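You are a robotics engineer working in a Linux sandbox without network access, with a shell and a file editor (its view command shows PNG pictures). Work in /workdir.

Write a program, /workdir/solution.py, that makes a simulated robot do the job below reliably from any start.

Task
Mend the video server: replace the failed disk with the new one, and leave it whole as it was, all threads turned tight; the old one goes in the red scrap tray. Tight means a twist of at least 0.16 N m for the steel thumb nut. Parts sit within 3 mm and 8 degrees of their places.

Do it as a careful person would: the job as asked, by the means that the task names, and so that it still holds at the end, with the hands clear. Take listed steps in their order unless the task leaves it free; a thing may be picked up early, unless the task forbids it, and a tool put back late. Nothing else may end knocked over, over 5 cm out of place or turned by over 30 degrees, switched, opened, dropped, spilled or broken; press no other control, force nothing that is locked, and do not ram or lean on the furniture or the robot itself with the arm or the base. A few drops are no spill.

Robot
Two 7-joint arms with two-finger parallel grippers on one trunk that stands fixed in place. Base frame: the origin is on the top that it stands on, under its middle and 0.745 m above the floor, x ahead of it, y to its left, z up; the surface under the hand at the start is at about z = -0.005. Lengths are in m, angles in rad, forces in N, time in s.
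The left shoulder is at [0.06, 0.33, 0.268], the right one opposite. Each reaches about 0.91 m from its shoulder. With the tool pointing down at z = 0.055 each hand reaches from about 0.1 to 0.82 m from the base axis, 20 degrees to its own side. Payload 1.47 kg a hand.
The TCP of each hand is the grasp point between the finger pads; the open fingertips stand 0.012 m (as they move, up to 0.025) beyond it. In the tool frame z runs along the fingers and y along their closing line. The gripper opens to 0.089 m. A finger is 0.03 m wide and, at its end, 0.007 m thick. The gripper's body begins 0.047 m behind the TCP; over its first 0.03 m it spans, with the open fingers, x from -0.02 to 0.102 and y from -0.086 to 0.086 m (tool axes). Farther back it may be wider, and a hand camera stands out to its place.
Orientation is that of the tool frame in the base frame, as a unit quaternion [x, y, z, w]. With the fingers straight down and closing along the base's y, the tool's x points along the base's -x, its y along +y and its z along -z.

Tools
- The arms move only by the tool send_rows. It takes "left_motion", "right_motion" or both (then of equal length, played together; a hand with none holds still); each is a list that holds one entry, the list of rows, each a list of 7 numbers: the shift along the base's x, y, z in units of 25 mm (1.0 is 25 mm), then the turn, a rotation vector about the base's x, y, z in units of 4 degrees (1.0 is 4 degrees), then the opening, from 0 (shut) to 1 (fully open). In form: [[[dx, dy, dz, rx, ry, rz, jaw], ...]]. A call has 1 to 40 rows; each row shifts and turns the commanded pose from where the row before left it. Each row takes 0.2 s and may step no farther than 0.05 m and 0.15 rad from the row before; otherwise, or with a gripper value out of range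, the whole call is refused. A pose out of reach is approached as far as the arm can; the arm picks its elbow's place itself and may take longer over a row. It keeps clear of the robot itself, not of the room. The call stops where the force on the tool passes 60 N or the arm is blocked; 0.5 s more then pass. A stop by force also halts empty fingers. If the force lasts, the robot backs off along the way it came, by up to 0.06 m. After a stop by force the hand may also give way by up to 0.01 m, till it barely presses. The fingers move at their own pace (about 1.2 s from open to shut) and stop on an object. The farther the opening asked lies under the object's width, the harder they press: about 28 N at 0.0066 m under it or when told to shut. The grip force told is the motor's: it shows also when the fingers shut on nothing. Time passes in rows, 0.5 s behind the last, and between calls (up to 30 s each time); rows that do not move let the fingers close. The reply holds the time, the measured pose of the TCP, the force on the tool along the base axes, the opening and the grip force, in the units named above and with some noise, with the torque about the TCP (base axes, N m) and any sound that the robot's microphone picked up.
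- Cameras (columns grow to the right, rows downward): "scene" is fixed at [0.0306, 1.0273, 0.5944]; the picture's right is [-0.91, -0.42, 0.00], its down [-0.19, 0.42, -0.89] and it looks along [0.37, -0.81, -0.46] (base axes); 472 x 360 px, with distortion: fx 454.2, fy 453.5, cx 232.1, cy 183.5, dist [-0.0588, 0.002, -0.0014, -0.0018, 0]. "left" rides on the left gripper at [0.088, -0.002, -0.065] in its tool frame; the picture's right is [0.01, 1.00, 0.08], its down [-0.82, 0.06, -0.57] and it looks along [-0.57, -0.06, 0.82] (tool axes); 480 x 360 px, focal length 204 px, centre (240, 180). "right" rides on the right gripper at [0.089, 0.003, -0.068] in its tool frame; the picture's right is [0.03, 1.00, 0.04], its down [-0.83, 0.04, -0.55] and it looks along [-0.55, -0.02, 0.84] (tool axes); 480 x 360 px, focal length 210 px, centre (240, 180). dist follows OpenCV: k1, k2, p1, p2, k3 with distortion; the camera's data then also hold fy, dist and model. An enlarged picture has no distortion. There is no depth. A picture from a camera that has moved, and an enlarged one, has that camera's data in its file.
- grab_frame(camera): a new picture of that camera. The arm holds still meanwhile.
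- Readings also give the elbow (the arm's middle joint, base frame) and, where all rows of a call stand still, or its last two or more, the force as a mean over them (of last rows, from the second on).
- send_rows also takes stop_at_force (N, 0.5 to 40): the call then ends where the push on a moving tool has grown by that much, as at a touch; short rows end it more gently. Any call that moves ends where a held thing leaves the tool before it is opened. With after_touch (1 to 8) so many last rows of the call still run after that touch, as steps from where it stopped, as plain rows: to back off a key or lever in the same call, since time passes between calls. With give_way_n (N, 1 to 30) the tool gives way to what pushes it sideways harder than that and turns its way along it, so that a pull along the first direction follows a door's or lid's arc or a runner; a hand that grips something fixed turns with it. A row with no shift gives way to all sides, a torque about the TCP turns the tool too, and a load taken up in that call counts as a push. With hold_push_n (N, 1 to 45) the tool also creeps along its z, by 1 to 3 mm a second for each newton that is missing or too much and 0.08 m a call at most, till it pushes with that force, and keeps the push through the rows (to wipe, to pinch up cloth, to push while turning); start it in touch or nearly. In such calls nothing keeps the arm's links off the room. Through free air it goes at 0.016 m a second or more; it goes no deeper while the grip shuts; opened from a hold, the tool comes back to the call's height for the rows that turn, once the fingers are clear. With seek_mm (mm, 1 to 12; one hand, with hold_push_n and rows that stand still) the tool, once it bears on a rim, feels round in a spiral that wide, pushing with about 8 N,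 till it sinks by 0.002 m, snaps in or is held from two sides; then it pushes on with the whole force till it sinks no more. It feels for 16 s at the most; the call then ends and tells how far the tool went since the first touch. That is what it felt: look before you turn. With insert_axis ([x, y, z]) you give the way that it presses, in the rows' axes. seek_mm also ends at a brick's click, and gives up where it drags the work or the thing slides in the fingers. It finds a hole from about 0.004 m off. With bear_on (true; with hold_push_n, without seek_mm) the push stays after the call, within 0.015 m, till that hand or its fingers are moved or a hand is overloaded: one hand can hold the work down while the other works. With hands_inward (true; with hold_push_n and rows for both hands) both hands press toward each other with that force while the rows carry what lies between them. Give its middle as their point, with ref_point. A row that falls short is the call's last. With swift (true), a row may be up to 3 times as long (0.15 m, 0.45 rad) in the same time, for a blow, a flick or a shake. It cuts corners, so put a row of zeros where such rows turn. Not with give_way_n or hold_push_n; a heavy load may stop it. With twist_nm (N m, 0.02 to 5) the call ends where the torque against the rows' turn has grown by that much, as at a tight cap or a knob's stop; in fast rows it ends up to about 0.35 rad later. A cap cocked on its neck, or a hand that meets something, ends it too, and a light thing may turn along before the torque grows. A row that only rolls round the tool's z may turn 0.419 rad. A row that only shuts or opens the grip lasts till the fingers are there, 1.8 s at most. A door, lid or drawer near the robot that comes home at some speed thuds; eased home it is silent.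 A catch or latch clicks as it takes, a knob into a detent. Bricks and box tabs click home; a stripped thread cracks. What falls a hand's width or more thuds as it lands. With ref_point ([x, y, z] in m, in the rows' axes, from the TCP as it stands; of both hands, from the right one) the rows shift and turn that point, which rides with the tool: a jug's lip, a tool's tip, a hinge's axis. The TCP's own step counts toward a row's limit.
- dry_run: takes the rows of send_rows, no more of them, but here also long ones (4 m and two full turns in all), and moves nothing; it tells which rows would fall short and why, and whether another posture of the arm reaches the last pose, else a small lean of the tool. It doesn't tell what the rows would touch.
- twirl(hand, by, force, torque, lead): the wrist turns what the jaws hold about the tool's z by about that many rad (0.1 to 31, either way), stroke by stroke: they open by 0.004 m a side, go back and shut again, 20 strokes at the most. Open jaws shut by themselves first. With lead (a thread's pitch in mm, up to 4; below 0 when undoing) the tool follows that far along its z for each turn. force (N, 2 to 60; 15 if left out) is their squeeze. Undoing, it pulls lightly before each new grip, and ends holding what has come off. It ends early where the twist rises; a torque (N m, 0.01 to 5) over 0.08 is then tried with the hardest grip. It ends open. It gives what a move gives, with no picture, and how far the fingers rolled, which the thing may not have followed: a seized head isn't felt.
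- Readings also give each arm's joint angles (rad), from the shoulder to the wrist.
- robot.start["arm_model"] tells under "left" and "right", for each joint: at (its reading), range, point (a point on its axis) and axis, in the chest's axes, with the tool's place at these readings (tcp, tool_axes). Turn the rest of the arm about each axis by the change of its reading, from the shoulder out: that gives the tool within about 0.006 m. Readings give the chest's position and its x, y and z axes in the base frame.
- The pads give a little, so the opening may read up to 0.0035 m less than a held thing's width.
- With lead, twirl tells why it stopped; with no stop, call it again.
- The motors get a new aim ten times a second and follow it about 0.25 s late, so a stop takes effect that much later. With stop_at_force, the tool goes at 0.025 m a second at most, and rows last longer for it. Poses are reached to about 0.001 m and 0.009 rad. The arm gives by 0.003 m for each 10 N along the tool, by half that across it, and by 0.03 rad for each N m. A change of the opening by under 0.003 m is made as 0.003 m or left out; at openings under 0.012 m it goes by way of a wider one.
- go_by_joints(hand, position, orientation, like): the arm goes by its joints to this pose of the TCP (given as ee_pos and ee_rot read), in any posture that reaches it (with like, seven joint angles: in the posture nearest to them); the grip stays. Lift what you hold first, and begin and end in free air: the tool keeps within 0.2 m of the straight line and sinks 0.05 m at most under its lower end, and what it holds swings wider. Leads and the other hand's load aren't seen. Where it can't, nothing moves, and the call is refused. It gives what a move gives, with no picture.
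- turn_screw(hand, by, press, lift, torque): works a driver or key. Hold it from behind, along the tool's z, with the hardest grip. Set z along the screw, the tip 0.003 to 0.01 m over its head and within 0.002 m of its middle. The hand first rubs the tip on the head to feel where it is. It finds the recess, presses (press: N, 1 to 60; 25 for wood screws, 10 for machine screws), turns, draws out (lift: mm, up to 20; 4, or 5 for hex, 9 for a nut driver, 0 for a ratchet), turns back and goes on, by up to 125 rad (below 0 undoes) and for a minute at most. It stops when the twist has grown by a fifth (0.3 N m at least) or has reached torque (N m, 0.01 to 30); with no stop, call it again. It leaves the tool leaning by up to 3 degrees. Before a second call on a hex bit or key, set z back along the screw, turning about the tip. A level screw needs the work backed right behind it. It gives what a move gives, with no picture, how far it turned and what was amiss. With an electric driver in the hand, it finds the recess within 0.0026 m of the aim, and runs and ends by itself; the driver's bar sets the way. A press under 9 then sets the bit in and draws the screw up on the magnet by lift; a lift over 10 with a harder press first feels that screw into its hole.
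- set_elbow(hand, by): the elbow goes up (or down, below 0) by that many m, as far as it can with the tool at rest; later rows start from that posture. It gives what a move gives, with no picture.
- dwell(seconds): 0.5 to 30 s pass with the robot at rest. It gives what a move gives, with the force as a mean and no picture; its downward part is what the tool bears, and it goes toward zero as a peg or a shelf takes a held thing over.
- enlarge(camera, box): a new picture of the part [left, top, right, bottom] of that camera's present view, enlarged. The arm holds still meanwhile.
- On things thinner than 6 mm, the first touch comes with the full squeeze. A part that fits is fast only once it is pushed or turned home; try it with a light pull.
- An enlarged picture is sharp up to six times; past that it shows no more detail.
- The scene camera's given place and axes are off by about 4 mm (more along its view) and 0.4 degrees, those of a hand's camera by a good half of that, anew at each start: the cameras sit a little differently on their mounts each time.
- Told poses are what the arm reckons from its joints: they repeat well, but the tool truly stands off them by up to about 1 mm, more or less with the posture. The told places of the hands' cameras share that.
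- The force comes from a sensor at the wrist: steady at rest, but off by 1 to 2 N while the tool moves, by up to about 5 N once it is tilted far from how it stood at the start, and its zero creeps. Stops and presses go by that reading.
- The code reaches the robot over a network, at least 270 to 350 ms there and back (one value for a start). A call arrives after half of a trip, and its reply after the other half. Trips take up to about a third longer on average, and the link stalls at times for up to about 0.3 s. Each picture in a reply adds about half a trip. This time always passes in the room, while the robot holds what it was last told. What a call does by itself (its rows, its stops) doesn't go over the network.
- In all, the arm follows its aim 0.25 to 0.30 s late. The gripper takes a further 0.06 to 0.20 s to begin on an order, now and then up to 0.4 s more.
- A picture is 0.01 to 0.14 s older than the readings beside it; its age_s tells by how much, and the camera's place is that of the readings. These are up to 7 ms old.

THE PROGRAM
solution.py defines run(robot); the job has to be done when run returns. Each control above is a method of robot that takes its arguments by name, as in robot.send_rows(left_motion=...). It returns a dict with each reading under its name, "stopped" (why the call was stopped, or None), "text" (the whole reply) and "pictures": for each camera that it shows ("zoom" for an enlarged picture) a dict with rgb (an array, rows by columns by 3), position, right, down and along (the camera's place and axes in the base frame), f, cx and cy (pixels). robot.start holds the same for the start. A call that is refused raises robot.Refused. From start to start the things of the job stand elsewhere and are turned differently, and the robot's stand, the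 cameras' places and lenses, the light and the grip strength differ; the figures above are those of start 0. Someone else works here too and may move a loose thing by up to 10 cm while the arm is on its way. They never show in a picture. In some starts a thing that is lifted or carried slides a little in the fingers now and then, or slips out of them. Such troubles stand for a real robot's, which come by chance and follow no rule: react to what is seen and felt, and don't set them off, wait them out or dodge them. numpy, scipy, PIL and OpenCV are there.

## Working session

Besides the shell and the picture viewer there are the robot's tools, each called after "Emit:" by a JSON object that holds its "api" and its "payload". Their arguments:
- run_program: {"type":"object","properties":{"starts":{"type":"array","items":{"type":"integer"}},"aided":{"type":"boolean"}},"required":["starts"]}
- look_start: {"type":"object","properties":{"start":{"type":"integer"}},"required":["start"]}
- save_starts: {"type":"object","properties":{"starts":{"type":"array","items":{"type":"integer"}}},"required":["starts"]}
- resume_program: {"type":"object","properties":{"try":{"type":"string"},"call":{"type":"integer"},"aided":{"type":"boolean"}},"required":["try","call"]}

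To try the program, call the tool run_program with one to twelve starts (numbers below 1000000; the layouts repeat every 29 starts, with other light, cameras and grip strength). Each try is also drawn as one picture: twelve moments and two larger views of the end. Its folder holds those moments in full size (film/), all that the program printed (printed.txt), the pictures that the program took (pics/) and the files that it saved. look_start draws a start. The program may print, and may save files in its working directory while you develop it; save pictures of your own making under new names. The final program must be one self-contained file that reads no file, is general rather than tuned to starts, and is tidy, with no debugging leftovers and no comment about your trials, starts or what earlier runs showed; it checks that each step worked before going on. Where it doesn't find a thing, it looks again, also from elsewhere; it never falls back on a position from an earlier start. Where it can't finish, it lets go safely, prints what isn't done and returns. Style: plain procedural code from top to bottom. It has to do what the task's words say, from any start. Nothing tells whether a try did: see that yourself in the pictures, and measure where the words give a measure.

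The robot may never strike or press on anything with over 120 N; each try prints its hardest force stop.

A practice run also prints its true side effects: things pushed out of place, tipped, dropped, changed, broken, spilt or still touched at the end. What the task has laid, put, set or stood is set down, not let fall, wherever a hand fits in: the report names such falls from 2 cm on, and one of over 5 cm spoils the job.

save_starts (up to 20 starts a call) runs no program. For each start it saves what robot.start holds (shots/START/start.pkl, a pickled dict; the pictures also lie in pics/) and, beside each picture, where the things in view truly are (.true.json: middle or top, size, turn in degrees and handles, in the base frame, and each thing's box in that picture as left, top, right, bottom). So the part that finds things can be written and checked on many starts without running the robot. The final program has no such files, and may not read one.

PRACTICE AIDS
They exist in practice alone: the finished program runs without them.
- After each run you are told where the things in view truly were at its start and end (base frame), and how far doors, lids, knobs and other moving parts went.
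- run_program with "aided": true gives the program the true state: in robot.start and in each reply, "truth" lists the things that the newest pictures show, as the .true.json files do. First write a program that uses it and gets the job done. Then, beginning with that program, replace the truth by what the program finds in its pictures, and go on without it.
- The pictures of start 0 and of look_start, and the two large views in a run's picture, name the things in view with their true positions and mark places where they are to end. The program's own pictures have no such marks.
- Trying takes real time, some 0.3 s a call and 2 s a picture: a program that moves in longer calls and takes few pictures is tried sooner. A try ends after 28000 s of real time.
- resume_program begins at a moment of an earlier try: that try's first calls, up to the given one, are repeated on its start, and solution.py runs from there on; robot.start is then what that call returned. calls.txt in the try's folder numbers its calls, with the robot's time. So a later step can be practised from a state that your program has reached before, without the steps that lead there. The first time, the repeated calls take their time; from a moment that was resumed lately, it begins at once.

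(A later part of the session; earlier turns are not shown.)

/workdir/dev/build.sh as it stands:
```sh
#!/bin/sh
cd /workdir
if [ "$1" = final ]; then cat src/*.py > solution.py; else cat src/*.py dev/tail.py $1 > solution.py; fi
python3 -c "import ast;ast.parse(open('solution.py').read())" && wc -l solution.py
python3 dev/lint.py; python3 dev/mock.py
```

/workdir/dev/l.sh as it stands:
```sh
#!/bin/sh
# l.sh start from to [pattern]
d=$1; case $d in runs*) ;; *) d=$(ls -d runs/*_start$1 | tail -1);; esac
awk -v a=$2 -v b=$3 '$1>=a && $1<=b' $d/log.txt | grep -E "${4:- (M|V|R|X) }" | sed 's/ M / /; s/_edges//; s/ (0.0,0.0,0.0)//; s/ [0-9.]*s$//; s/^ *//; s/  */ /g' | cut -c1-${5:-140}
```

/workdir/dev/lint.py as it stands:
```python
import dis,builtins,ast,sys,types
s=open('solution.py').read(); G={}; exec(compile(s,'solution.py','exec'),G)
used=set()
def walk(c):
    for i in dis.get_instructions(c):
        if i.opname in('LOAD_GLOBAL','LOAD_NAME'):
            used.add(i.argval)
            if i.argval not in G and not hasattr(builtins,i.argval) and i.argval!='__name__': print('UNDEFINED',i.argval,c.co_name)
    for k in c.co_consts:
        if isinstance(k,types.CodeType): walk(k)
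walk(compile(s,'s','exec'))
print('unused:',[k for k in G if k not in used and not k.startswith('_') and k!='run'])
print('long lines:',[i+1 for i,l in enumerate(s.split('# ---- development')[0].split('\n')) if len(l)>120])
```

```bash
cd /workdir; cat src/e_find.py; cat dev/tail.py
```

```text
# ---------------------------------------------------------------- finding things

def candidates(cam, part, guess, reach, swing, freedoms):
    """Where a picture shows the part within reach and swing of the guess, as (pose, support), best first."""
    spacing = min(3.5 * np.linalg.norm(guess[0] - cam["position"]) / cam["f"], part.radius / 7)
    turn_step = 1.3 * np.degrees(spacing / part.radius)
    count = round(min(swing, part.period / 2) / turn_step)
    turns = [turned(turn_step * i) @ guess[1] for i in range(-count, count + 1)]
    return [(pose, support) for pose, support in match(cam, part.model, guess[0], reach, spacing, turns, freedoms)
            if support > part.least and abs(pose[0][2] - guess[0][2]) < 0.03 and tilt_of(pose[1]) < 25]


def sight(arm, part, guess, reach=0.012, swing=6):
    """The part's pose near the guess as seen from where the hand is, or None."""
    found = candidates(picture(arm, guess[0], part.radius + reach), part, guess, reach, swing, part.freedoms)
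    return found[0][0] if found else None


def must_sight(arm, part, guess, **options):
    pose = sight(arm, part, guess, **options)
    if pose is None:
        raise Trouble(f"the {part.name} is not to be seen where it should be")
    return pose


def views(arm, around):
    """Pictures of the place about a spot, from one vantage after another, each with the spot it is aimed at."""
    for shift, yaw in (((0, 0, 0), 0), ((0, 0, 0), 180), ((0, 0.12, 0), 0), ((0, -0.12, 0), 0), ((0.1, 0, 0), 180)):
        spot = np.array([np.clip(around[0], NEAREST, NEAREST + 0.1), around[1], OVERLOOK]) + shift
        travel(arm, spot, easy_yaw(arm, spot, yaw), JAW_OPEN)
        yield picture(arm), spot


def survey(arm, part, around, levels, reach=0.18, suits=lambda cam, pose: True):
    """Look round a spot for a part that rests at one of the levels. Gives its rough pose."""
    freedoms = FREE if part.freedoms is FREE else SHIFT_SPIN
    for cam, centre in views(arm, around):
        found = [(support, level, pose) for level in levels
                 for pose, support in candidates(cam, part, (at_level(centre, level), UPRIGHT), reach, 180, freedoms)
                 if suits(cam, pose)]
        if found:
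            _, level, pose = max(found, key=lambda item: item[0])
            return pose if freedoms is FREE else (at_level(pose[0], level), pose[1])
    raise Trouble(f"the {part.name} was not found")


def find(arm, part, guess, view, around=None, levels=(LID_LEVEL,)):
    """Measure a large part from close above, the hand turned by view against it. Look round if it has gone."""
    for side in (0, 0, 180, 90):
        yaw = easy_yaw(arm, guess[0], angles_of(guess[1])[0] + view + side)
        spot = at_level(point_of((guess[0], turned(yaw)), -0.03), max(guess[0][2] + 0.1, CLEAR))
        travel(arm, spot, yaw, JAW_OPEN)
        pose = sight(arm, part, guess, reach=0.02)
        if pose is not None:
            return pose
        guess = survey(arm, part, guess[0] if around is None else around, levels)
    raise Trouble(f"the {part.name} was not found")


def colour_at(cam, points):
    pixels = (project(cam, points) - 0.5).astype(np.float32)
    return cv2.remap(cam["rgb"], pixels[..., 0], pixels[..., 1], cv2.INTER_LINEAR).astype(float)


def tab_colour(cam, disk):
    """Between BLUE and RED."""
    points = [[point_of(disk, x, y, TAB_SIZE[2]) for x in np.linspace(-0.014, 0.014, 9)] for y in (-0.002, 0, 0.002)]
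    red, _, blue = np.median(colour_at(cam, np.array(points)), axis=(0, 1))
    return (red - blue) / (max(red, blue) + 10)


def tray_in(cam, centre, reach):
    """The pose of the red tray within reach of centre, its x along the long side, or None."""
    spacing = 0.003
    grid = np.arange(-reach, reach, spacing)
    offsets = np.dstack([*np.meshgrid(grid, grid), np.zeros((len(grid), len(grid)))])
    red, green, blue = colour_at(cam, at_level(centre, TRAY_RIM) + offsets).transpose(2, 0, 1)
    redness = (red - 10) / (np.maximum(green, blue) + 1) * (np.linalg.norm(offsets, axis=2) < reach)
    mask = redness > max(1.3, (1 + np.percentile(redness, 96)) / 2)
    mask = cv2.morphologyEx(mask.astype(np.uint8), cv2.MORPH_OPEN, np.ones((5, 5)))
    _, labels = cv2.connectedComponents(cv2.dilate(mask, np.ones((9, 9))))
    sizes = np.bincount(labels[mask > 0], minlength=1)
    if sizes.max() * spacing ** 2 < 0.008:
        return None
    corners = cv2.boxPoints(cv2.minAreaRect(offsets[(labels == sizes.argmax()) & (mask > 0)][:, :2].astype(np.float32)))
    short, long = sorted((corners[1] - corners[0], corners[2] - corners[1]), key=np.linalg.norm)
    if not (0.09 < np.linalg.norm(short) < 0.21 and 0.15 < np.linalg.norm(long) < 0.31):
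        return None
    return at_level(centre[:2] + corners.mean(0), TRAY_FLOOR), turned(wrap(heading(long), 180))


def find_tray(arm, around):
    for _ in range(3):
        tray = next(filter(None, (tray_in(cam, centre, 0.32) for cam, centre in views(arm, around))), None)
        if tray is None:
            break
        if apart(tray[0], around) < 0.04:
            return tray
        around = tray[0]
    raise Trouble("the red tray was not found")


def find_standing_disk(arm, scene, disk):
    """The rough pose of a disk that stands outside the server."""
    def suits(cam, pose):
        return apart(pose[0], scene.server[0]) > 0.09 and disk.colour * tab_colour(cam, pose) > 0.15

    return survey(arm, DISK, disk.spot, [DISK_SIZE[2]], 0.11, suits)


def sight_loose_nut(arm, spot, freedoms):
    """The likeliest pose of the wheel of a nut near a spot, however it lies, and its support."""
    cam = picture(arm, spot, 0.04)
    found = []
    for tilt in NUT_TILTS:
        turns = [turned(yaw, tilt) for yaw in range(0, 360, 15 if tilt % 180 else 360)]
        found += match(cam, whole_nut_edges, spot, 0.018, 0.0012, turns, freedoms)
    return max(((pose, weakest_support(cam, whole_nut_edges, pose)) for pose, _ in found), key=lambda item: item[1])


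def sight_nut_again(arm, known, freedoms):
    """The nut's pose as seen from here, or None. A faint fit counts if it bears out the known pose."""
    pose, support = sight_loose_nut(arm, known[0], freedoms)
    same = apart(pose[0], known[0]) < 0.007 and pose[1][:, 2] @ known[1][:, 2] > 0.95
    return pose if support > (0.27 if same else 0.45) else None


def yaws_tried(nut, spot):
    """Those at which the hand has gone for the nut at this spot in vain."""
    return [yaw for where, yaw in nut.tried if apart(where, spot) < 0.02]


def spot_loose_nut(arm, scene, nut, cam):
    """Enlarge the round spots that a wide view shows on the bench and on the lid. Gives the nut's pose or None."""
    taken = [other.spot for other in scene.nuts if other is not nut]
    taken += [point_of(scene.server, y=y) for y in (STUD_Y, -STUD_Y)]

    def possible(spot):
        offset = spot - scene.server[0]
        over_lid = all(np.abs(offset @ scene.server[1])[:2] < np.array(LID_SIZE[:2]) / 2)
        return (over_lid == (spot[2] > LID_LEVEL) and offset[0] < FREE_BEHIND
                and all(apart(spot, other) > 0.012 for other in taken))

    spots = (match(cam, far_nut_edges, at_level(nut.spot, 0.008), 0.35, 0.005, [UPRIGHT], SLIDE, keep=20)
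             + match(cam, far_nut_edges, scene.server[0] + 0.01 * UP, 0.11, 0.003, [UPRIGHT], SLIDE))
    best, most = None, -np.inf
    for (spot, _), roundness in sorted(spots, key=lambda item: 3 * apart(item[0][0], nut.spot) - item[1]):
        if most < 0.5 and roundness > 0.25 and possible(spot):
            pose, support = sight_loose_nut(arm, spot, SLIDE_SPIN)
            belief = support - 0.4 * apart(spot, nut.spot) - 0.05 * len(yaws_tried(nut, spot))
            if support > 0.4 and belief > most and possible(pose[0]):
                best, most = pose, belief
    return best


def hover(arm, spot, wrist, ahead):
    yaw = yaw_for(arm, spot, wrist)
    travel(arm, at_level(point_of((spot, turned(yaw)), ahead), CLEAR), yaw, 0.05)


def ray_to(arm, seen):
    return unit(seen[0] - arm.position - arm.turn @ (arm.mount["position"] + arm.camera_fix))


def line_of_sight(arm, seen):
    """Gives (across, value) such that across @ point = value on the line from the hand's camera to a pose."""
    ray = ray_to(arm, seen)
    across = np.eye(3) - np.outer(ray, ray)
    return across, across @ seen[0]


def solve(equations, tolerance):
    rows, values = np.vstack([row for row, _ in equations]), np.hstack([value for _, value in equations])
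    solved = np.linalg.lstsq(rows, values, rcond=None)[0]
    if np.abs(rows @ solved - values).max() > tolerance:
        raise Trouble("the views of the nut do not agree")
    return solved


def calibrate(arm, scene):
    """Learn how the hand's camera truly sits from several views of one nut, and the true levels by touch."""
    scene.server = survey(arm, CLOSED_SERVER, scene.server[0], [LID_LEVEL])
    top = point_of(scene.server, 0, arm.side * STUD_Y, NUT_HIGH)
    lines, equations = [], []
    for wrist, ahead in ((SWING, 0), (0, 0), (-SWING, 0.06), (-SWING, 0)):
        hover(arm, top, -arm.side * wrist, ahead)
        across, value = line_of_sight(arm, must_sight(arm, NUT, (top, UPRIGHT), reach=0.024))
        lines.append((across, value))
        equations.append((np.hstack([across, -across @ arm.turn]), value))
    felt = feel_level(arm, solve(lines, 0.012), arm.aim[3], 0.012)
    top, camera_fix = np.split(solve(equations + [(np.eye(6)[2], felt)], 0.001), 2)
    beside = point_of((top, scene.server[1]), 0.03, -arm.side * 0.035, -NUT_HIGH)
    error = feel_level(arm, beside, arm.aim[3], THREAD) - LID_LEVEL
    arm.camera_fix += camera_fix
    arm.board += error
    for levels in (arm.position, arm.place, arm.aim):
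        levels[2] -= error


# ---- development logging
import warnings as _w; _w.simplefilter("ignore")
import sys as _sys, time as _time, traceback as _tb
_LOG = open("log.txt", "w"); _ST = {"t": 0, "n": 0, "truth": []}
def _log(*a):
    print(f"{_ST['n']:3d} {_ST['t']:4.0f}", *a, file=_LOG, flush=True)
def _mm(v): return "(" + ",".join(f"{1000*x:.1f}" for x in v) + ")"
def _f1(v, n=1): return "(" + ",".join(f"{x:.{n}f}" for x in v) + ")"
def _chain():
    f = _sys._getframe(2); out = []
    while f and f.f_code.co_name != "run":
        n = f.f_code.co_name
        if not n.startswith(("_", "<")) and n not in ("play",): out.append(n)
        f = f.f_back
    return out
class _Spy:
    def __init__(s, r): s._r = r
    def __getattr__(s, k):
        v = getattr(s._r, k)
        if k in ("start", "Refused") or not callable(v): return v
        def _call(**kw):
            r = v(**kw); _ST["n"] += 1
            if "time_s" in r: _ST["t"] = r["time_s"]
            if r.get("truth") and k in ("grab_frame", "enlarge"):
                _ST["truth"] = r["truth"]
                for t in r["truth"]:
                    if "centre" in t and t["name"] in ("video server", "server lid", "new disk", "failed disk", "steel thumb nut"):
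                        _log("  TRUTH", t["name"], t["centre"], t.get("yaw"), t.get("tilt"))
            return r
        return _call
_read = read
def read(arm, reply):
    _read(arm, reply)
    ex = [l[:400 if "passed its limit" in l else 90] for l in reply["text"].split("\n") if not l.startswith(("chest", "right_", "left_", "time", "stops so")) and "joints allow" not in l]
    ex = ["STOP" + e.split("row")[1][:3] if "changed by as much" in e else e for e in ex]
    _log("M", arm.name[0], "<".join(_chain()[:2]), _mm(arm.position), _f1(arm.place[3:]), "F" + _f1(arm.force), f"T{reply[arm.name+'_ft_torque'][2]:.2f} w{1000*arm.width:.1f}", "|".join(ex) if _ST["n"] else "")
_match = match
def match(cam, model, centre, *a, **k):
    t = _time.process_time(); found = _match(cam, model, centre, *a, **k)
    p = found[0][0]
    _log("V", getattr(model, "__name__", "partial"), _mm(p[0]), "d" + _mm(p[0] - centre), _f1(angles_of(p[1])), _f1([f[1] for f in found], 2), f"{_time.process_time()-t:.1f}s")
    return found
def _spy(name):
    fn = globals()[name]
    def _wrapped(*a, **k):
        out = fn(*a, **k)
        if name == "calibrate": _log("R calibrate", a[0].name, _mm(a[0].camera_fix), f"board {1000*a[0].board:.1f}")
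        elif name == "sight_loose_nut": _log("R", name, _mm(out[0][0]), f"tilt {tilt_of(out[0][1]):.0f} to {heading(out[0][1][:,2]):.0f} s {out[1]:.2f}")
        elif name == "stances_at_nut": _log("R", name, len(out), [_f1(o, 3) for o in out[:3]])
        elif isinstance(out, tuple) and len(out) == 2 and getattr(out[1], "shape", 0) == (3, 3): _log("R", name, _mm(out[0]), _f1(angles_of(out[1])), f"tilt {tilt_of(out[1]):.0f} to {heading(out[1][:,2]):.0f}")
        elif isinstance(out, float): _log("R", name, f"{out:.4f}")
        elif isinstance(out, np.ndarray): _log("R", name, _mm(out))
        else: _log("R", name, out)
        return out
    globals()[name] = _wrapped
for _n in ("calibrate", "feel_level", "tray_in", "tab_colour", "sight_loose_nut", "nut_on_stud", "stances_at_nut", "in_reach", "held_nut", "look_at_lid"): _spy(_n)
def _init(self, *a):
    Exception.__init__(self, *a); _log("X TROUBLE", *a)
Trouble.__init__ = _init
_run = run
def run(robot):
    try:
        _run(_Spy(robot))
    except Exception:
        _log("X CRASH", _tb.format_exc()); print("CRASH", _tb.format_exc()[-100:])
```

```bash
cd /workdir; for d in 045_start2005 046_start2002; do echo == $d; cat runs/$d/printed.txt | head -20; sh dev/l.sh runs/$d 0 400 "bore|held_nut|TROUB"; done
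```

```text
== 045_start2005
nut: the right nut did not stay on its stud
[True]
179 954 V bore (345.9,441.8,25.5) d(0.2,-1.3,1.8) (0.92,0.92,0.92,0.35)
179 954 R held_nut (3.3,0.3,-9.6)
183 962 V bore (363.8,54.8,247.3) d(0.3,-1.2,1.8) (0.91,0.25,0.21,0.18)
183 962 R held_nut (3.0,0.3,-9.4)
192 975 X TROUBLE the right nut did not stay on its stud
277 1106 V bore (345.4,440.4,24.3) d(0.5,-1.7,1.0) (0.92,0.92,0.42,0.38)
277 1106 R held_nut (2.8,0.5,-9.3)
281 1113 V bore (364.9,53.7,247.0) d(0.3,-1.6,1.2) (0.90,0.90,0.38,0.30)
281 1113 R held_nut (2.7,0.5,-9.3)
== 046_start2002
nut: the lid did not lie flat
nut: the left nut slid in the fingers
nut: the left nut slid in the fingers
[True, True]
66 944 X TROUBLE the lid did not lie flat
86 984 V bore (345.8,332.3,26.2) d(0.1,-0.0,1.9) (0.86,0.86,0.39,0.29)
86 984 R held_nut (2.4,-0.3,-9.9)
90 991 V bore (364.8,44.2,246.9) d(-0.3,-0.2,1.3) (0.90,0.90,0.90,0.58)
90 991 R held_nut (1.9,-0.3,-9.5)
140 1167 V bore (407.8,331.1,25.9) d(0.2,-0.4,2.0) (0.91,0.91,0.91,0.39)
140 1167 R held_nut None
144 1173 V bore (390.0,230.8,247.4) d(-0.3,-0.1,2.1) (0.86,0.86,0.86,0.86)
144 1173 R held_nut None
148 1184 X TROUBLE the left nut slid in the fingers
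168 1220 V bore (420.4,190.9,213.2) d(-0.0,-0.6,1.6) (0.92,0.92,0.40,0.36)
168 1220 R held_nut (2.6,-0.4,-10.2)
172 1223 V bore (390.2,230.8,248.0) d(-0.3,-0.4,2.3) (0.86,0.86,0.86,0.13)
172 1223 R held_nut None
176 1234 X TROUBLE the left nut slid in the fingers
196 1271 V bore (419.3,192.2,213.2) d(-0.3,-0.7,1.4) (0.93,0.93,0.93,0.41)
196 1271 R held_nut (2.6,-0.4,-9.8)
200 1275 V bore (389.8,230.6,247.0) d(-0.7,-0.3,1.2) (0.86,0.86,0.86,0.07)
200 1275 R held_nut (1.8,-0.4,-9.1)
```

```bash
cd /workdir; sh dev/l.sh runs/045_start2005 168 200 "" 170; cat dev/rs.py | head -60
```

```text
168 929 R in_reach True
169 933 l move<travel (345.5,441.6,254.7) (281.6,0.3,-0.1) F(0.2,-0.5,0.3) T0.01 w49.9 
170 933 V whole_nut (344.8,442.6,8.0) d(-0.8,0.8,0.0) (-0.0,0.0,0.0) (0.71,0.23,0.18,0.13)
170 933 V whole_nut (346.0,438.5,8.0) d(0.4,-3.2,0.0) (108.2,45.0,0.0) (0.54,0.50,0.50,0.44)
170 933 V whole_nut (344.2,441.1,8.0) d(-1.4,-0.7,0.0) (10.8,90.0,0.0) (0.36,0.30,0.24,0.24)
170 933 V whole_nut (344.7,443.3,8.0) d(-0.9,1.6,0.0) (180.0,0.0,180.0) (0.51,0.22,0.19,0.16)
170 933 R sight_loose_nut (344.8,442.6,8.0) tilt 0 to 0 s 0.75
171 942 l lower<reach_loose_nut (345.2,441.6,62.3) (281.8,0.2,0.0) F(-0.3,-0.4,-0.2) T0.00 w49.9 
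172 942 V whole_nut (345.6,443.3,10.6) d(0.8,0.7,2.6) (78.8,0.0,0.0) (0.61,0.25,0.16,0.11)
172 942 V whole_nut (346.2,430.0,-1.5) d(1.4,-12.6,-9.5) (78.1,45.0,0.0) (0.48,0.42,0.31,0.31)
172 942 V whole_nut (347.4,430.1,-4.5) d(2.5,-12.4,-12.5) (103.6,90.0,0.0) (0.28,0.26,0.25,0.21)
172 942 V whole_nut (347.3,432.0,-9.9) d(2.5,-10.6,-17.9) (173.7,0.0,180.0) (0.43,0.18,0.16,0.15)
172 942 R sight_loose_nut (345.6,443.3,10.6) tilt 0 to 0 s 0.63
173 945 l move<travel (345.3,443.2,62.3) (281.4,0.2,0.0) F(0.0,-0.2,-0.1) T0.00 w36.1 
174 948 l lower<land (346.3,443.2,23.2) (281.4,0.1,-0.1) F(0.4,-0.1,0.4) T0.00 w36.1 STOP 10
175 949 l land<pick_up_nut (346.4,443.2,22.9) (281.4,0.1,-0.1) F(0.1,-0.3,2.1) T0.01 w36.1 
176 950 l move<travel (346.0,443.4,23.8) (281.4,0.1,-0.1) F(0.0,0.2,0.1) T0.00 w36.1 
177 952 l set_jaw<grasp (345.9,443.3,23.7) (281.4,0.1,-0.1) F(-0.1,0.0,0.2) T0.00 w23.9 
178 954 l lifts_free<pick_up_nut (345.7,443.1,33.2) (281.4,0.2,0.0) F(-0.1,-0.2,-0.5) T0.00 w23.9 
179 954 V bore (345.9,441.8,25.5) d(0.2,-1.3,1.8) (0.92,0.92,0.92,0.35)
179 954 R held_nut (3.3,0.3,-9.6)
180 958 l move<rise (345.6,443.5,255.1) (281.4,0.1,-0.1) F(-0.2,-0.3,-0.3) T0.01 w23.9 
181 962 l move<travel (364.2,55.8,254.9) (262.9,0.1,0.4) F(0.2,-0.3,-0.3) T0.01 w23.9 
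182 962 V stud (364.8,53.6,199.0) d(0.8,-2.1,0.0) (0.76,0.76,0.39,0.20)
183 962 V bore (363.8,54.8,247.3) d(0.3,-1.2,1.8) (0.91,0.25,0.21,0.18)
183 962 R held_nut (3.0,0.3,-9.4)
184 965 l move<bring (364.5,56.7,228.4) (262.9,0.1,0.4) F(0.1,-0.5,-0.5) T0.00 w23.9 
185 967 l lower<land (364.9,55.6,221.2) (262.8,0.1,0.4) F(-0.2,0.0,0.4) T0.00 w23.9 STOP 7 
186 968 l land<set_nut_on_stud (364.8,56.0,221.3) (262.8,0.0,0.5) F(-0.8,-2.7,1.9) T0.00 w23.9 
187 969 l set_jaw<let_go (364.6,56.7,219.8) (262.8,0.3,0.7) F(-0.4,-0.2,0.0) T0.01 w35.7 
188 971 l move<rise (364.3,56.8,254.8) (262.8,0.3,0.9) F(-0.6,-0.1,-0.2) T0.00 w35.7 
189 972 l move<travel (343.9,178.4,287.7) (272.3,0.1,0.1) F(-0.1,-0.1,0.0) T0.00 w88.3 
190 972 V lid (345.3,147.6,188.5) d(0.2,-0.2,0.5) (11.9,0.4,0.4) (0.61,0.61,0.40,0.30)
190 972 R look_at_lid (345.4,147.5,209.5)
191 975 l move<travel (357.4,-4.6,255.4) (263.1,0.2,0.1) F(0.2,0.1,-0.2) T0.00 w50.4 
192 975 V nut_top (361.3,58.0,204.3) d(-3.5,2.4,-2.7) (0.22,0.18,0.17,0.15)
192 975 R nut_on_stud None
192 975 X TROUBLE the right nut did not stay on its stud
193 978 l move<travel (344.2,178.0,287.9) (272.1,-0.1,0.2) F(0.0,-0.5,-0.1) T0.02 w88.3 
194 978 V lid (345.3,147.3,188.5) d(0.0,-0.2,0.5) (11.8,0.4,0.4) (0.60,0.59,0.46,0.29)
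194 978 R look_at_lid (345.5,147.2,209.5)
195 980 l move<travel (357.4,-4.9,254.8) (263.0,0.2,0.2) F(0.2,-0.1,0.0) T0.01 w50.4 
196 980 V nut_top (365.2,54.4,197.3) d(0.5,-1.0,-9.7) (0.25,0.19,0.17,0.15)
196 980 R nut_on_stud None
197 988 l move<travel (364.5,55.9,365.6) (12.7,-0.0,0.1) F(0.1,0.0,0.0) T0.01 w88.8 
198 988 V far_nut (422.7,91.2,8.0) d(57.9,35.2,0.0) (0.57,0.51,0.48,0.46,0.44,0.43,0.41,0.41,0.40,0.37,0.36,0.35,0.35,0.35,0.34,0.34,0.31,0.31,0.29,0.25)
198 988 V far_nut (412.8,64.2,198.0) d(67.5,-83.1,0.0) (0.40,0.34,0.31,0.27)
199 988 V whole_nut (410.9,64.2,198.0) d(-1.9,-0.0,0.0) (120.6,0.0,0.0) (0.18,0.18,0.15,0.08)
199 988 V whole_nut (416.5,65.7,198.0) d(3.7,1.5,0.0) (12.6,45.0,-0.0) (0.29,0.21,0.20,0.19)
199 988 V whole_nut (414.2,47.5,198.0) d(1.4,-16.6,0.0) (99.6,90.0,0.0) (0.35,0.30,0.24,0.17)
199 988 V whole_nut (411.5,64.3,198.0) d(-1.3,0.1,0.0) (-15.9,0.0,180.0) (0.14,0.14,0.07,0.05)
199 988 R sight_loose_nut (414.2,47.5,198.0) tilt 90 to 100 s 0.38
200 988 V whole_nut (311.0,-33.6,8.0) d(-0.6,2.1,0.0) (-0.0,0.0,0.0) (0.25,0.22,0.22,0.19)
200 988 V whole_nut (311.5,-34.0,8.0) d(-0.1,1.6,0.0) (17.7,45.0,-0.0) (0.27,0.26,0.26,0.24)
200 988 V whole_nut (306.0,-34.1,8.0) d(-5.6,1.6,0.0) (4.2,90.0,0.0) (0.49,0.44,0.41,0.23)
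200 988 V whole_nut (307.2,-33.7,8.0) d(-4.4,1.9,0.0) (180.0,0.0,180.0) (0.21,0.20,0.19,0.11)
200 988 R sight_loose_nut (306.0,-34.1,8.0) tilt 90 to 4 s 0.46

_CASES = {  # time: board, fix, server xy yaw, left nut spot, right nut spot, nuts to do
    745.7: (0.0062, (0.00328, -0.00159, -0.00226), (.377, .1365, -8), (.408, .331, .025), (.364, .044, .218), (1, 0)),
    603.8: (0.0072, (0.00191, -0.00222, -0.00126), (.325, .114, 4), (.365, .309, .025), (.305, .309, .025), (1,)),
    605.6: (0.0092, (0.00018, 0.00078, 0.00563), (.346, .1465, 12), (.377, .342, .025), (.366, .058, .219), (1,)),
    740.8: (0.0012, (0.00117, 0.00036, 0.00497), (.39, .124, -4), (.396, .218, .255), (.384, .03, .218), (0,)),
}
def _run(robot):
    start = dict(robot.start, pictures={LEFT: robot.grab_frame(camera=LEFT)["pictures"][LEFT]})
    board, fix, server, ls, rs, todo = _CASES[min(_CASES, key=lambda t: abs(t - start["time_s"]))]
    robot.__dict__["start"] = start
    left, scene = make_arm(robot, LEFT), make_scene()
    left.board, left.camera_fix, left.jaw = board, np.array(fix), 0.036
    read(left, start); left.aim = left.place.copy()
    scene.server = np.array([*server[:2], LID_LEVEL]), turned(server[2])
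    scene.lid.spot = scene.server[0] + 0.027 * UP
    scene.failed.spot = point_of(scene.server, y=-0.31)
    scene.nuts[0].spot, scene.nuts[1].spot = np.array(ls), np.array(rs)
    print([attempt("nut", put_nut_on, left, scene, scene.nuts[i]) for i in todo])
    attempt("park", park, left)
```

```bash
cd /workdir; ls runs/045_start2005 runs/045_start2005/pics | head -20; ls runs/045_start2005/pics | wc -l; cat dev/mont.py; sh dev/l.sh runs/045_start2005 0 400 "R (sight_loose_nut|stances|in_reach)|TROUB|grasp" 150 | awk '!/s 0\.[0-3]/ && !/s -0/' | head -80
```

```text
runs/045_start2005:
calls.txt
film
film.png
log.txt
pics
printed.txt
solution.py

runs/045_start2005/pics:
280_left.json
280_left.png
283_zoom.json
283_zoom.png
285_zoom.json
285_zoom.png
287_left.json
287_left.png
288_zoom.json
288_zoom.png
252
import sys,glob
from PIL import Image, ImageDraw
def mont(items,out='dev/s.png',cols=4,w=320,h=240):
    rows=(len(items)+cols-1)//cols
    M=Image.new('RGB',(cols*w,rows*h))
    for i,p in enumerate(items):
        im=Image.open(p).convert('RGB'); im.thumbnail((w,h))
        ImageDraw.Draw(im).text((3,3),p.split('_start')[1],fill=(255,255,0))
        M.paste(im,((i%cols)*w,(i//cols)*h))
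    M.save(out)
if __name__=='__main__':
    items=[];cols=4
    for a in sys.argv[1:]:
        if a.startswith('c'): cols=int(a[1:])
        elif '_' in a: d='runs/'+a
        else: items+=glob.glob(f'{d}/pics/{int(a):03d}_*.png')
    mont(items,cols=cols,w=1280//cols,h=960//cols)
12 620 R sight_loose_nut (305.6,-33.9,8.0) tilt 90 to 4 s 0.49
21 620 R sight_loose_nut (329.5,-275.6,8.0) tilt 90 to -172 s 0.43
22 620 R sight_loose_nut (316.1,-260.4,8.0) tilt 90 to 8 s 0.45
23 620 R sight_loose_nut (462.5,-272.0,8.0) tilt 45 to -91 s 0.55
25 620 R sight_loose_nut (462.6,-272.2,8.0) tilt 45 to -93 s 0.54
25 620 R stances_at_nut 27 ['(56.630,0.000,0.000)', '(-3.370,0.000,0.000)', '(71.630,0.000,-0.006)']
26 620 R in_reach True
31 639 R sight_loose_nut (364.4,78.6,198.0) tilt 90 to 41 s 0.51
32 639 R sight_loose_nut (364.4,78.7,198.0) tilt 90 to 41 s 0.65
32 639 R stances_at_nut 44 ['(281.630,0.000,0.000)', '(266.630,0.000,0.000)', '(251.630,0.000,0.000)']
33 639 R in_reach True
42 657 l set_jaw<grasp (366.3,77.0,212.0) (281.8,0.1,-0.2) F(0.0,-0.2,0.1) T-0.01 w22.8 
55 697 R sight_loose_nut (342.8,422.1,8.0) tilt 90 to -178 s 0.42
59 697 R stances_at_nut 42 ['(-177.987,0.000,0.000)', '(281.630,0.000,0.000)', '(266.630,0.000,0.000)']
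60 697 R in_reach True
62 706 R sight_loose_nut (344.8,420.0,8.0) tilt 45 to 13 s 0.44
65 708 R sight_loose_nut (345.1,420.4,8.0) tilt 45 to 12 s 0.42
76 708 R stances_at_nut 42 ['(281.630,0.000,0.000)', '(266.630,0.000,0.000)', '(251.630,0.000,0.000)']
77 708 R in_reach True
79 721 R sight_loose_nut (341.6,422.2,8.0) tilt 90 to -174 s 0.53
81 731 R sight_loose_nut (342.8,420.4,14.5) tilt 90 to -174 s 0.60
86 741 l set_jaw<grasp (341.9,426.0,23.7) (281.4,0.1,-0.2) F(0.4,0.0,0.3) T0.01 w16.1 
107 793 R sight_loose_nut (345.9,434.4,8.0) tilt 0 to 0 s 0.43
121 793 R stances_at_nut 40 ['(281.630,0.000,0.000)', '(266.630,0.000,0.000)', '(251.630,0.000,0.000)']
122 793 R in_reach True
124 808 R sight_loose_nut (346.0,437.3,8.0) tilt 90 to 2 s 0.55
126 817 R sight_loose_nut (347.2,435.8,9.3) tilt 90 to 4 s 0.55
131 827 l set_jaw<grasp (346.3,440.5,24.2) (281.4,0.3,0.4) F(0.3,0.2,0.1) T0.00 w16.1 
144 866 R sight_loose_nut (343.4,455.4,8.0) tilt 90 to -180 s 0.56
144 866 R stances_at_nut 44 ['(-179.666,0.000,0.000)', '(281.630,0.000,0.000)', '(266.630,0.000,0.000)']
145 866 R in_reach True
147 872 R sight_loose_nut (341.9,457.8,8.0) tilt 90 to -179 s 0.56
149 882 R sight_loose_nut (343.3,456.5,12.4) tilt 90 to -180 s 0.62
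154 892 l set_jaw<grasp (348.2,456.2,23.9) (180.3,0.1,-0.1) F(0.0,-0.8,0.5) T0.02 w22.8 
167 929 R sight_loose_nut (345.6,441.8,8.0) tilt 0 to 0 s 0.80
167 929 R stances_at_nut 40 ['(281.630,0.000,0.000)', '(266.630,0.000,0.000)', '(251.630,0.000,0.000)']
168 929 R in_reach True
170 933 R sight_loose_nut (344.8,442.6,8.0) tilt 0 to 0 s 0.75
172 942 R sight_loose_nut (345.6,443.3,10.6) tilt 0 to 0 s 0.63
177 952 l set_jaw<grasp (345.9,443.3,23.7) (281.4,0.1,-0.1) F(-0.1,0.0,0.2) T0.00 w23.9 
192 975 X TROUBLE the right nut did not stay on its stud
200 988 R sight_loose_nut (306.0,-34.1,8.0) tilt 90 to 4 s 0.46
210 988 R sight_loose_nut (337.6,-191.0,8.0) tilt 90 to 10 s 0.41
213 988 R sight_loose_nut (331.1,-275.6,8.0) tilt 90 to -173 s 0.47
214 988 R sight_loose_nut (318.0,-265.8,8.0) tilt 90 to 12 s 0.42
215 988 R sight_loose_nut (464.5,-272.1,8.0) tilt 45 to -92 s 0.58
217 988 R sight_loose_nut (466.4,-272.3,8.0) tilt 45 to -96 s 0.45
219 988 R stances_at_nut 21 ['(88.306,0.000,0.000)', '(86.849,0.000,0.000)', '(71.849,0.000,0.000)']
220 988 R in_reach False
221 988 R in_reach False
222 988 R in_reach False
223 988 R in_reach False
224 988 R in_reach False
225 988 R in_reach False
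226 988 R in_reach False
227 988 R in_reach False
228 988 R in_reach False
229 988 R in_reach False
230 988 R in_reach False
231 988 R in_reach False
232 988 R in_reach False
233 988 R in_reach False
234 988 R in_reach False
235 988 R in_reach False
236 988 R in_reach False
237 988 R in_reach True
242 1022 R sight_loose_nut (356.7,68.8,198.0) tilt 90 to 113 s 0.60
242 1022 R stances_at_nut 44 ['(-66.876,0.000,0.000)', '(113.124,0.000,0.000)', '(281.849,0.000,0.000)']
243 1022 R in_reach True
247 1029 R sight_loose_nut (357.0,70.5,204.6) tilt 90 to 113 s 0.53
252 1040 l set_jaw<grasp (354.8,74.9,212.0) (293.0,0.3,-0.0) F(-0.2,-0.2,0.4) T0.00 w23.7 
265 1080 R sight_loose_nut (344.6,439.9,8.0) tilt 0 to 0 s 0.78
265 1080 R stances_at_nut 40 ['(281.849,0.000,0.000)', '(266.849,0.000,0.000)', '(251.849,0.000,0.000)']
266 1080 R in_reach True
268 1084 R sight_loose_nut (344.2,440.5,8.0) tilt 0 to 0 s 0.76
270 1094 R sight_loose_nut (344.9,441.2,10.9) tilt 0 to 0 s 0.66
275 1104 l set_jaw<grasp (344.6,441.4,24.0) (281.8,0.1,0.2) F(0.1,0.0,0.2) T0.00 w23.9 
295 1136 l set_jaw<grasp (365.0,53.7,224.4) (263.0,0.1,0.2) F(-0.7,-0.3,0.6) T0.00 w23.9 
```

```bash
cd /workdir; sh dev/l.sh runs/045_start2005 276 300 " (M|R|X) |bore|stud" 170; ls runs/045_start2005/pics | grep png | tr '\n' ' '; grep -n "" runs/045_start2005/calls.txt | sed -n 455,475p | cut -c1-120
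```

```text
276 1106 l lifts_free<pick_up_nut (344.9,442.1,32.8) (281.8,0.1,0.2) F(0.2,-0.4,-0.1) T0.00 w23.9 
277 1106 V bore (345.4,440.4,24.3) d(0.5,-1.7,1.0) (0.92,0.92,0.42,0.38)
277 1106 R held_nut (2.8,0.5,-9.3)
278 1109 l move<rise (344.0,441.4,255.1) (281.9,0.2,0.1) F(-0.1,-0.2,-0.3) T0.00 w23.9 
279 1113 l move<travel (364.8,55.1,255.1) (263.2,0.2,-0.0) F(-0.2,-0.4,-0.2) T0.01 w23.9 
280 1113 V stud (365.1,53.6,199.0) d(0.4,-1.7,0.0) (0.77,0.77,0.29,0.26)
281 1113 V bore (364.9,53.7,247.0) d(0.3,-1.6,1.2) (0.90,0.90,0.38,0.30)
281 1113 R held_nut (2.7,0.5,-9.3)
282 1116 l move<bring (364.9,56.5,227.9) (263.2,0.2,-0.0) F(0.0,0.0,-0.2) T0.01 w23.9 
283 1118 l lower<land (365.5,55.5,220.1) (263.2,0.2,-0.0) F(0.6,-1.1,-0.1) T0.01 w23.9 STOP 8 
284 1119 l land<set_nut_on_stud (365.5,55.7,220.1) (263.2,-0.1,0.2) F(0.5,-3.0,0.6) T0.01 w23.9 
285 1120 l set_jaw<let_go (365.2,57.0,218.7) (263.2,0.5,0.1) F(0.3,-0.6,0.2) T0.01 w35.7 
286 1122 l move<rise (365.2,56.5,255.9) (263.2,0.5,0.1) F(0.4,-0.3,0.3) T0.00 w35.7 
287 1124 l move<travel (344.0,177.6,288.9) (272.5,0.2,0.0) F(0.1,-0.3,0.2) T0.01 w88.3 
288 1124 R look_at_lid (345.5,147.2,209.1)
289 1127 l move<travel (357.2,-3.1,255.6) (263.1,0.1,0.2) F(0.2,-0.1,0.2) T0.01 w50.4 
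291 1129 l move<travel (364.6,54.5,254.7) (263.0,0.1,0.2) F(0.0,-0.2,0.3) T0.01 w50.4 
292 1129 R nut_on_stud (365.2,54.2,210.3)
293 1132 l move<travel (365.4,53.7,254.8) (263.0,0.1,0.2) F(0.2,-0.2,0.3) T0.00 w35.7 
294 1134 l lower<travel (365.1,53.5,224.4) (263.0,0.1,0.2) F(-0.1,-0.4,0.5) T0.00 w35.7 
295 1136 l set_jaw<grasp (365.0,53.7,224.4) (263.0,0.1,0.2) F(-0.7,-0.3,0.6) T0.00 w23.9 
296 1139 l stroke<screw_nut_tight (365.8,53.9,223.3) (12.9,0.1,0.2) F(1.8,1.6,0.3) T-0.01 w23.9 
297 1146 l stroke<screw_nut_tight (365.1,54.0,223.4) (12.2,0.2,0.0) F(-4.6,0.0,1.3) T0.02 w23.7 
298 1154 l stroke<screw_nut_tight (365.0,54.1,222.8) (12.6,0.2,0.0) F(0.1,0.1,0.0) T0.02 w23.2 
299 1161 l stroke<screw_nut_tight (364.8,54.0,221.9) (12.5,0.2,0.0) F(-0.1,0.0,0.7) T0.02 w23.9 
300 1168 l stroke<screw_nut_tight (365.1,54.1,221.3) (12.3,0.1,0.1) F(0.0,-0.1,0.2) T0.01 w23.7 
280_left.png 283_zoom.png 285_zoom.png 287_left.png 288_zoom.png 289_zoom.png 290_zoom.png 291_zoom.png 293_zoom.png 294_zoom.png 295_zoom.png 296_zoom.png 297_zoom.png 298_zoom.png 299_zoom.png 300_zoom.png 301_zoom.png 302_zoom.png 303_zoom.png 304_zoom.png 305_zoom.png 308_zoom.png 310_left.png 311_zoom.png 312_zoom.png 315_zoom.png 317_zoom.png 336_left.png 337_zoom.png 338_zoom.png 339_zoom.png 340_zoom.png 341_zoom.png 344_zoom.png 346_left.png 347_zoom.png 348_zoom.png 349_zoom.png 350_zoom.png 351_zoom.png 352_zoom.png 353_zoom.png 354_zoom.png 355_zoom.png 356_zoom.png 357_zoom.png 358_zoom.png 361_zoom.png 363_zoom.png 382_left.png 383_zoom.png 384_zoom.png 385_zoom.png 386_zoom.png 387_zoom.png 388_zoom.png 390_left.png 391_zoom.png 392_zoom.png 393_zoom.png 394_zoom.png 395_zoom.png 396_zoom.png 397_zoom.png 398_zoom.png 399_zoom.png 400_zoom.png 401_zoom.png 402_zoom.png 403_zoom.png 404_zoom.png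 405_zoom.png 408_zoom.png 411_zoom.png 429_left.png 430_zoom.png 433_zoom.png 435_zoom.png 453_left.png 454_zoom.png 457_zoom.png 459_zoom.png 466_zoom.png 470_zoom.png 471_zoom.png 478_zoom.png 480_zoom.png 482_zoom.png 484_zoom.png 486_left.png 487_zoom.png 488_zoom.png 489_zoom.png 490_zoom.png 491_zoom.png 492_zoom.png 493_zoom.png 494_zoom.png 495_zoom.png 496_zoom.png 497_zoom.png 498_zoom.png 499_zoom.png 500_zoom.png 501_zoom.png 502_zoom.png 503_zoom.png 504_zoom.png 505_zoom.png 506_zoom.png 507_zoom.png 528_zoom.png 530_left.png 531_zoom.png 534_zoom.png 536_zoom.png 554_left.png 555_zoom.png 558_zoom.png 560_zoom.png 567_zoom.png 570_zoom.png 571_zoom.png 578_zoom.png 580_zoom.png 582_zoom.png 455:455 1003.9 s dry_run
456:456 1004.2 s dry_run
457:457 1004.6 s dry_run
458:458 1005.0 s dry_run
459:459 1005.4 s dry_run
460:460 1005.7 s dry_run
461:461 1006.1 s dry_run
462:462 1006.4 s dry_run
463:463 1006.8 s dry_run
464:464 1007.1 s dry_run
465:465 1007.4 s dry_run
466:466 1007.8 s dry_run
467:467 1008.1 s dry_run
468:468 1008.5 s dry_run
469:469 1008.8 s dry_run
470:470 1009.2 s dry_run
471:471 1009.5 s dry_run
472:472 1017.4 s send_rows
473:473 1017.7 s enlarge
474:474 1021.9 s send_rows
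475:475 1022.3 s grab_frame
```

```bash
cd /workdir; python3 dev/mont.py c4 045_start2005 457 466 470 471 478 480 482 528 558 567 570 571 578 580 582
```

```text
(no output)
```

View /workdir/dev/s.png

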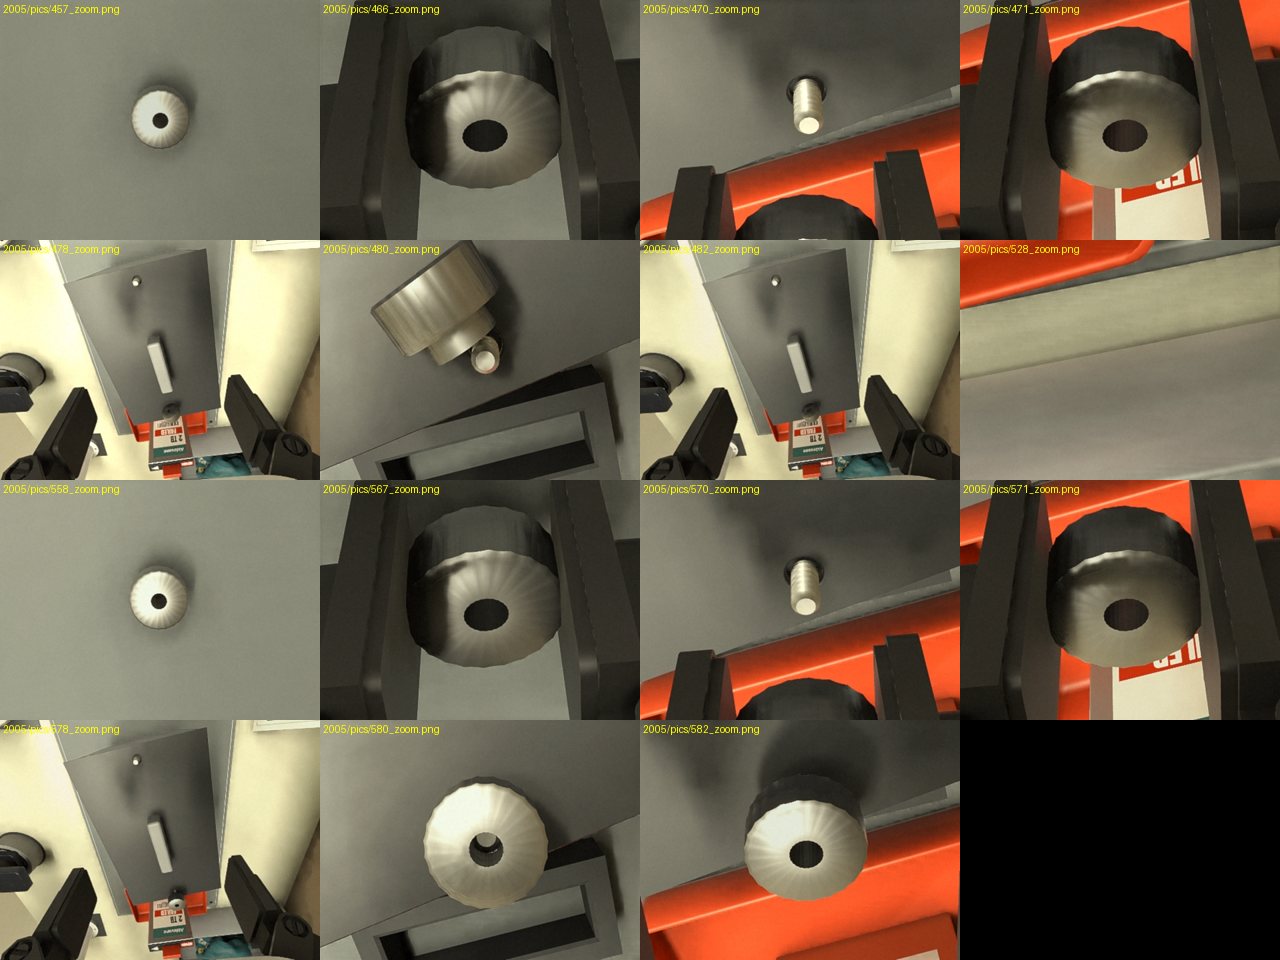

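```bash
cd /workdir; sh dev/build.sh
```

```text
1293 solution.py
unused: []
long lines: []
mock: 223 calls 570s: The server is mended.
mock faults ok
```

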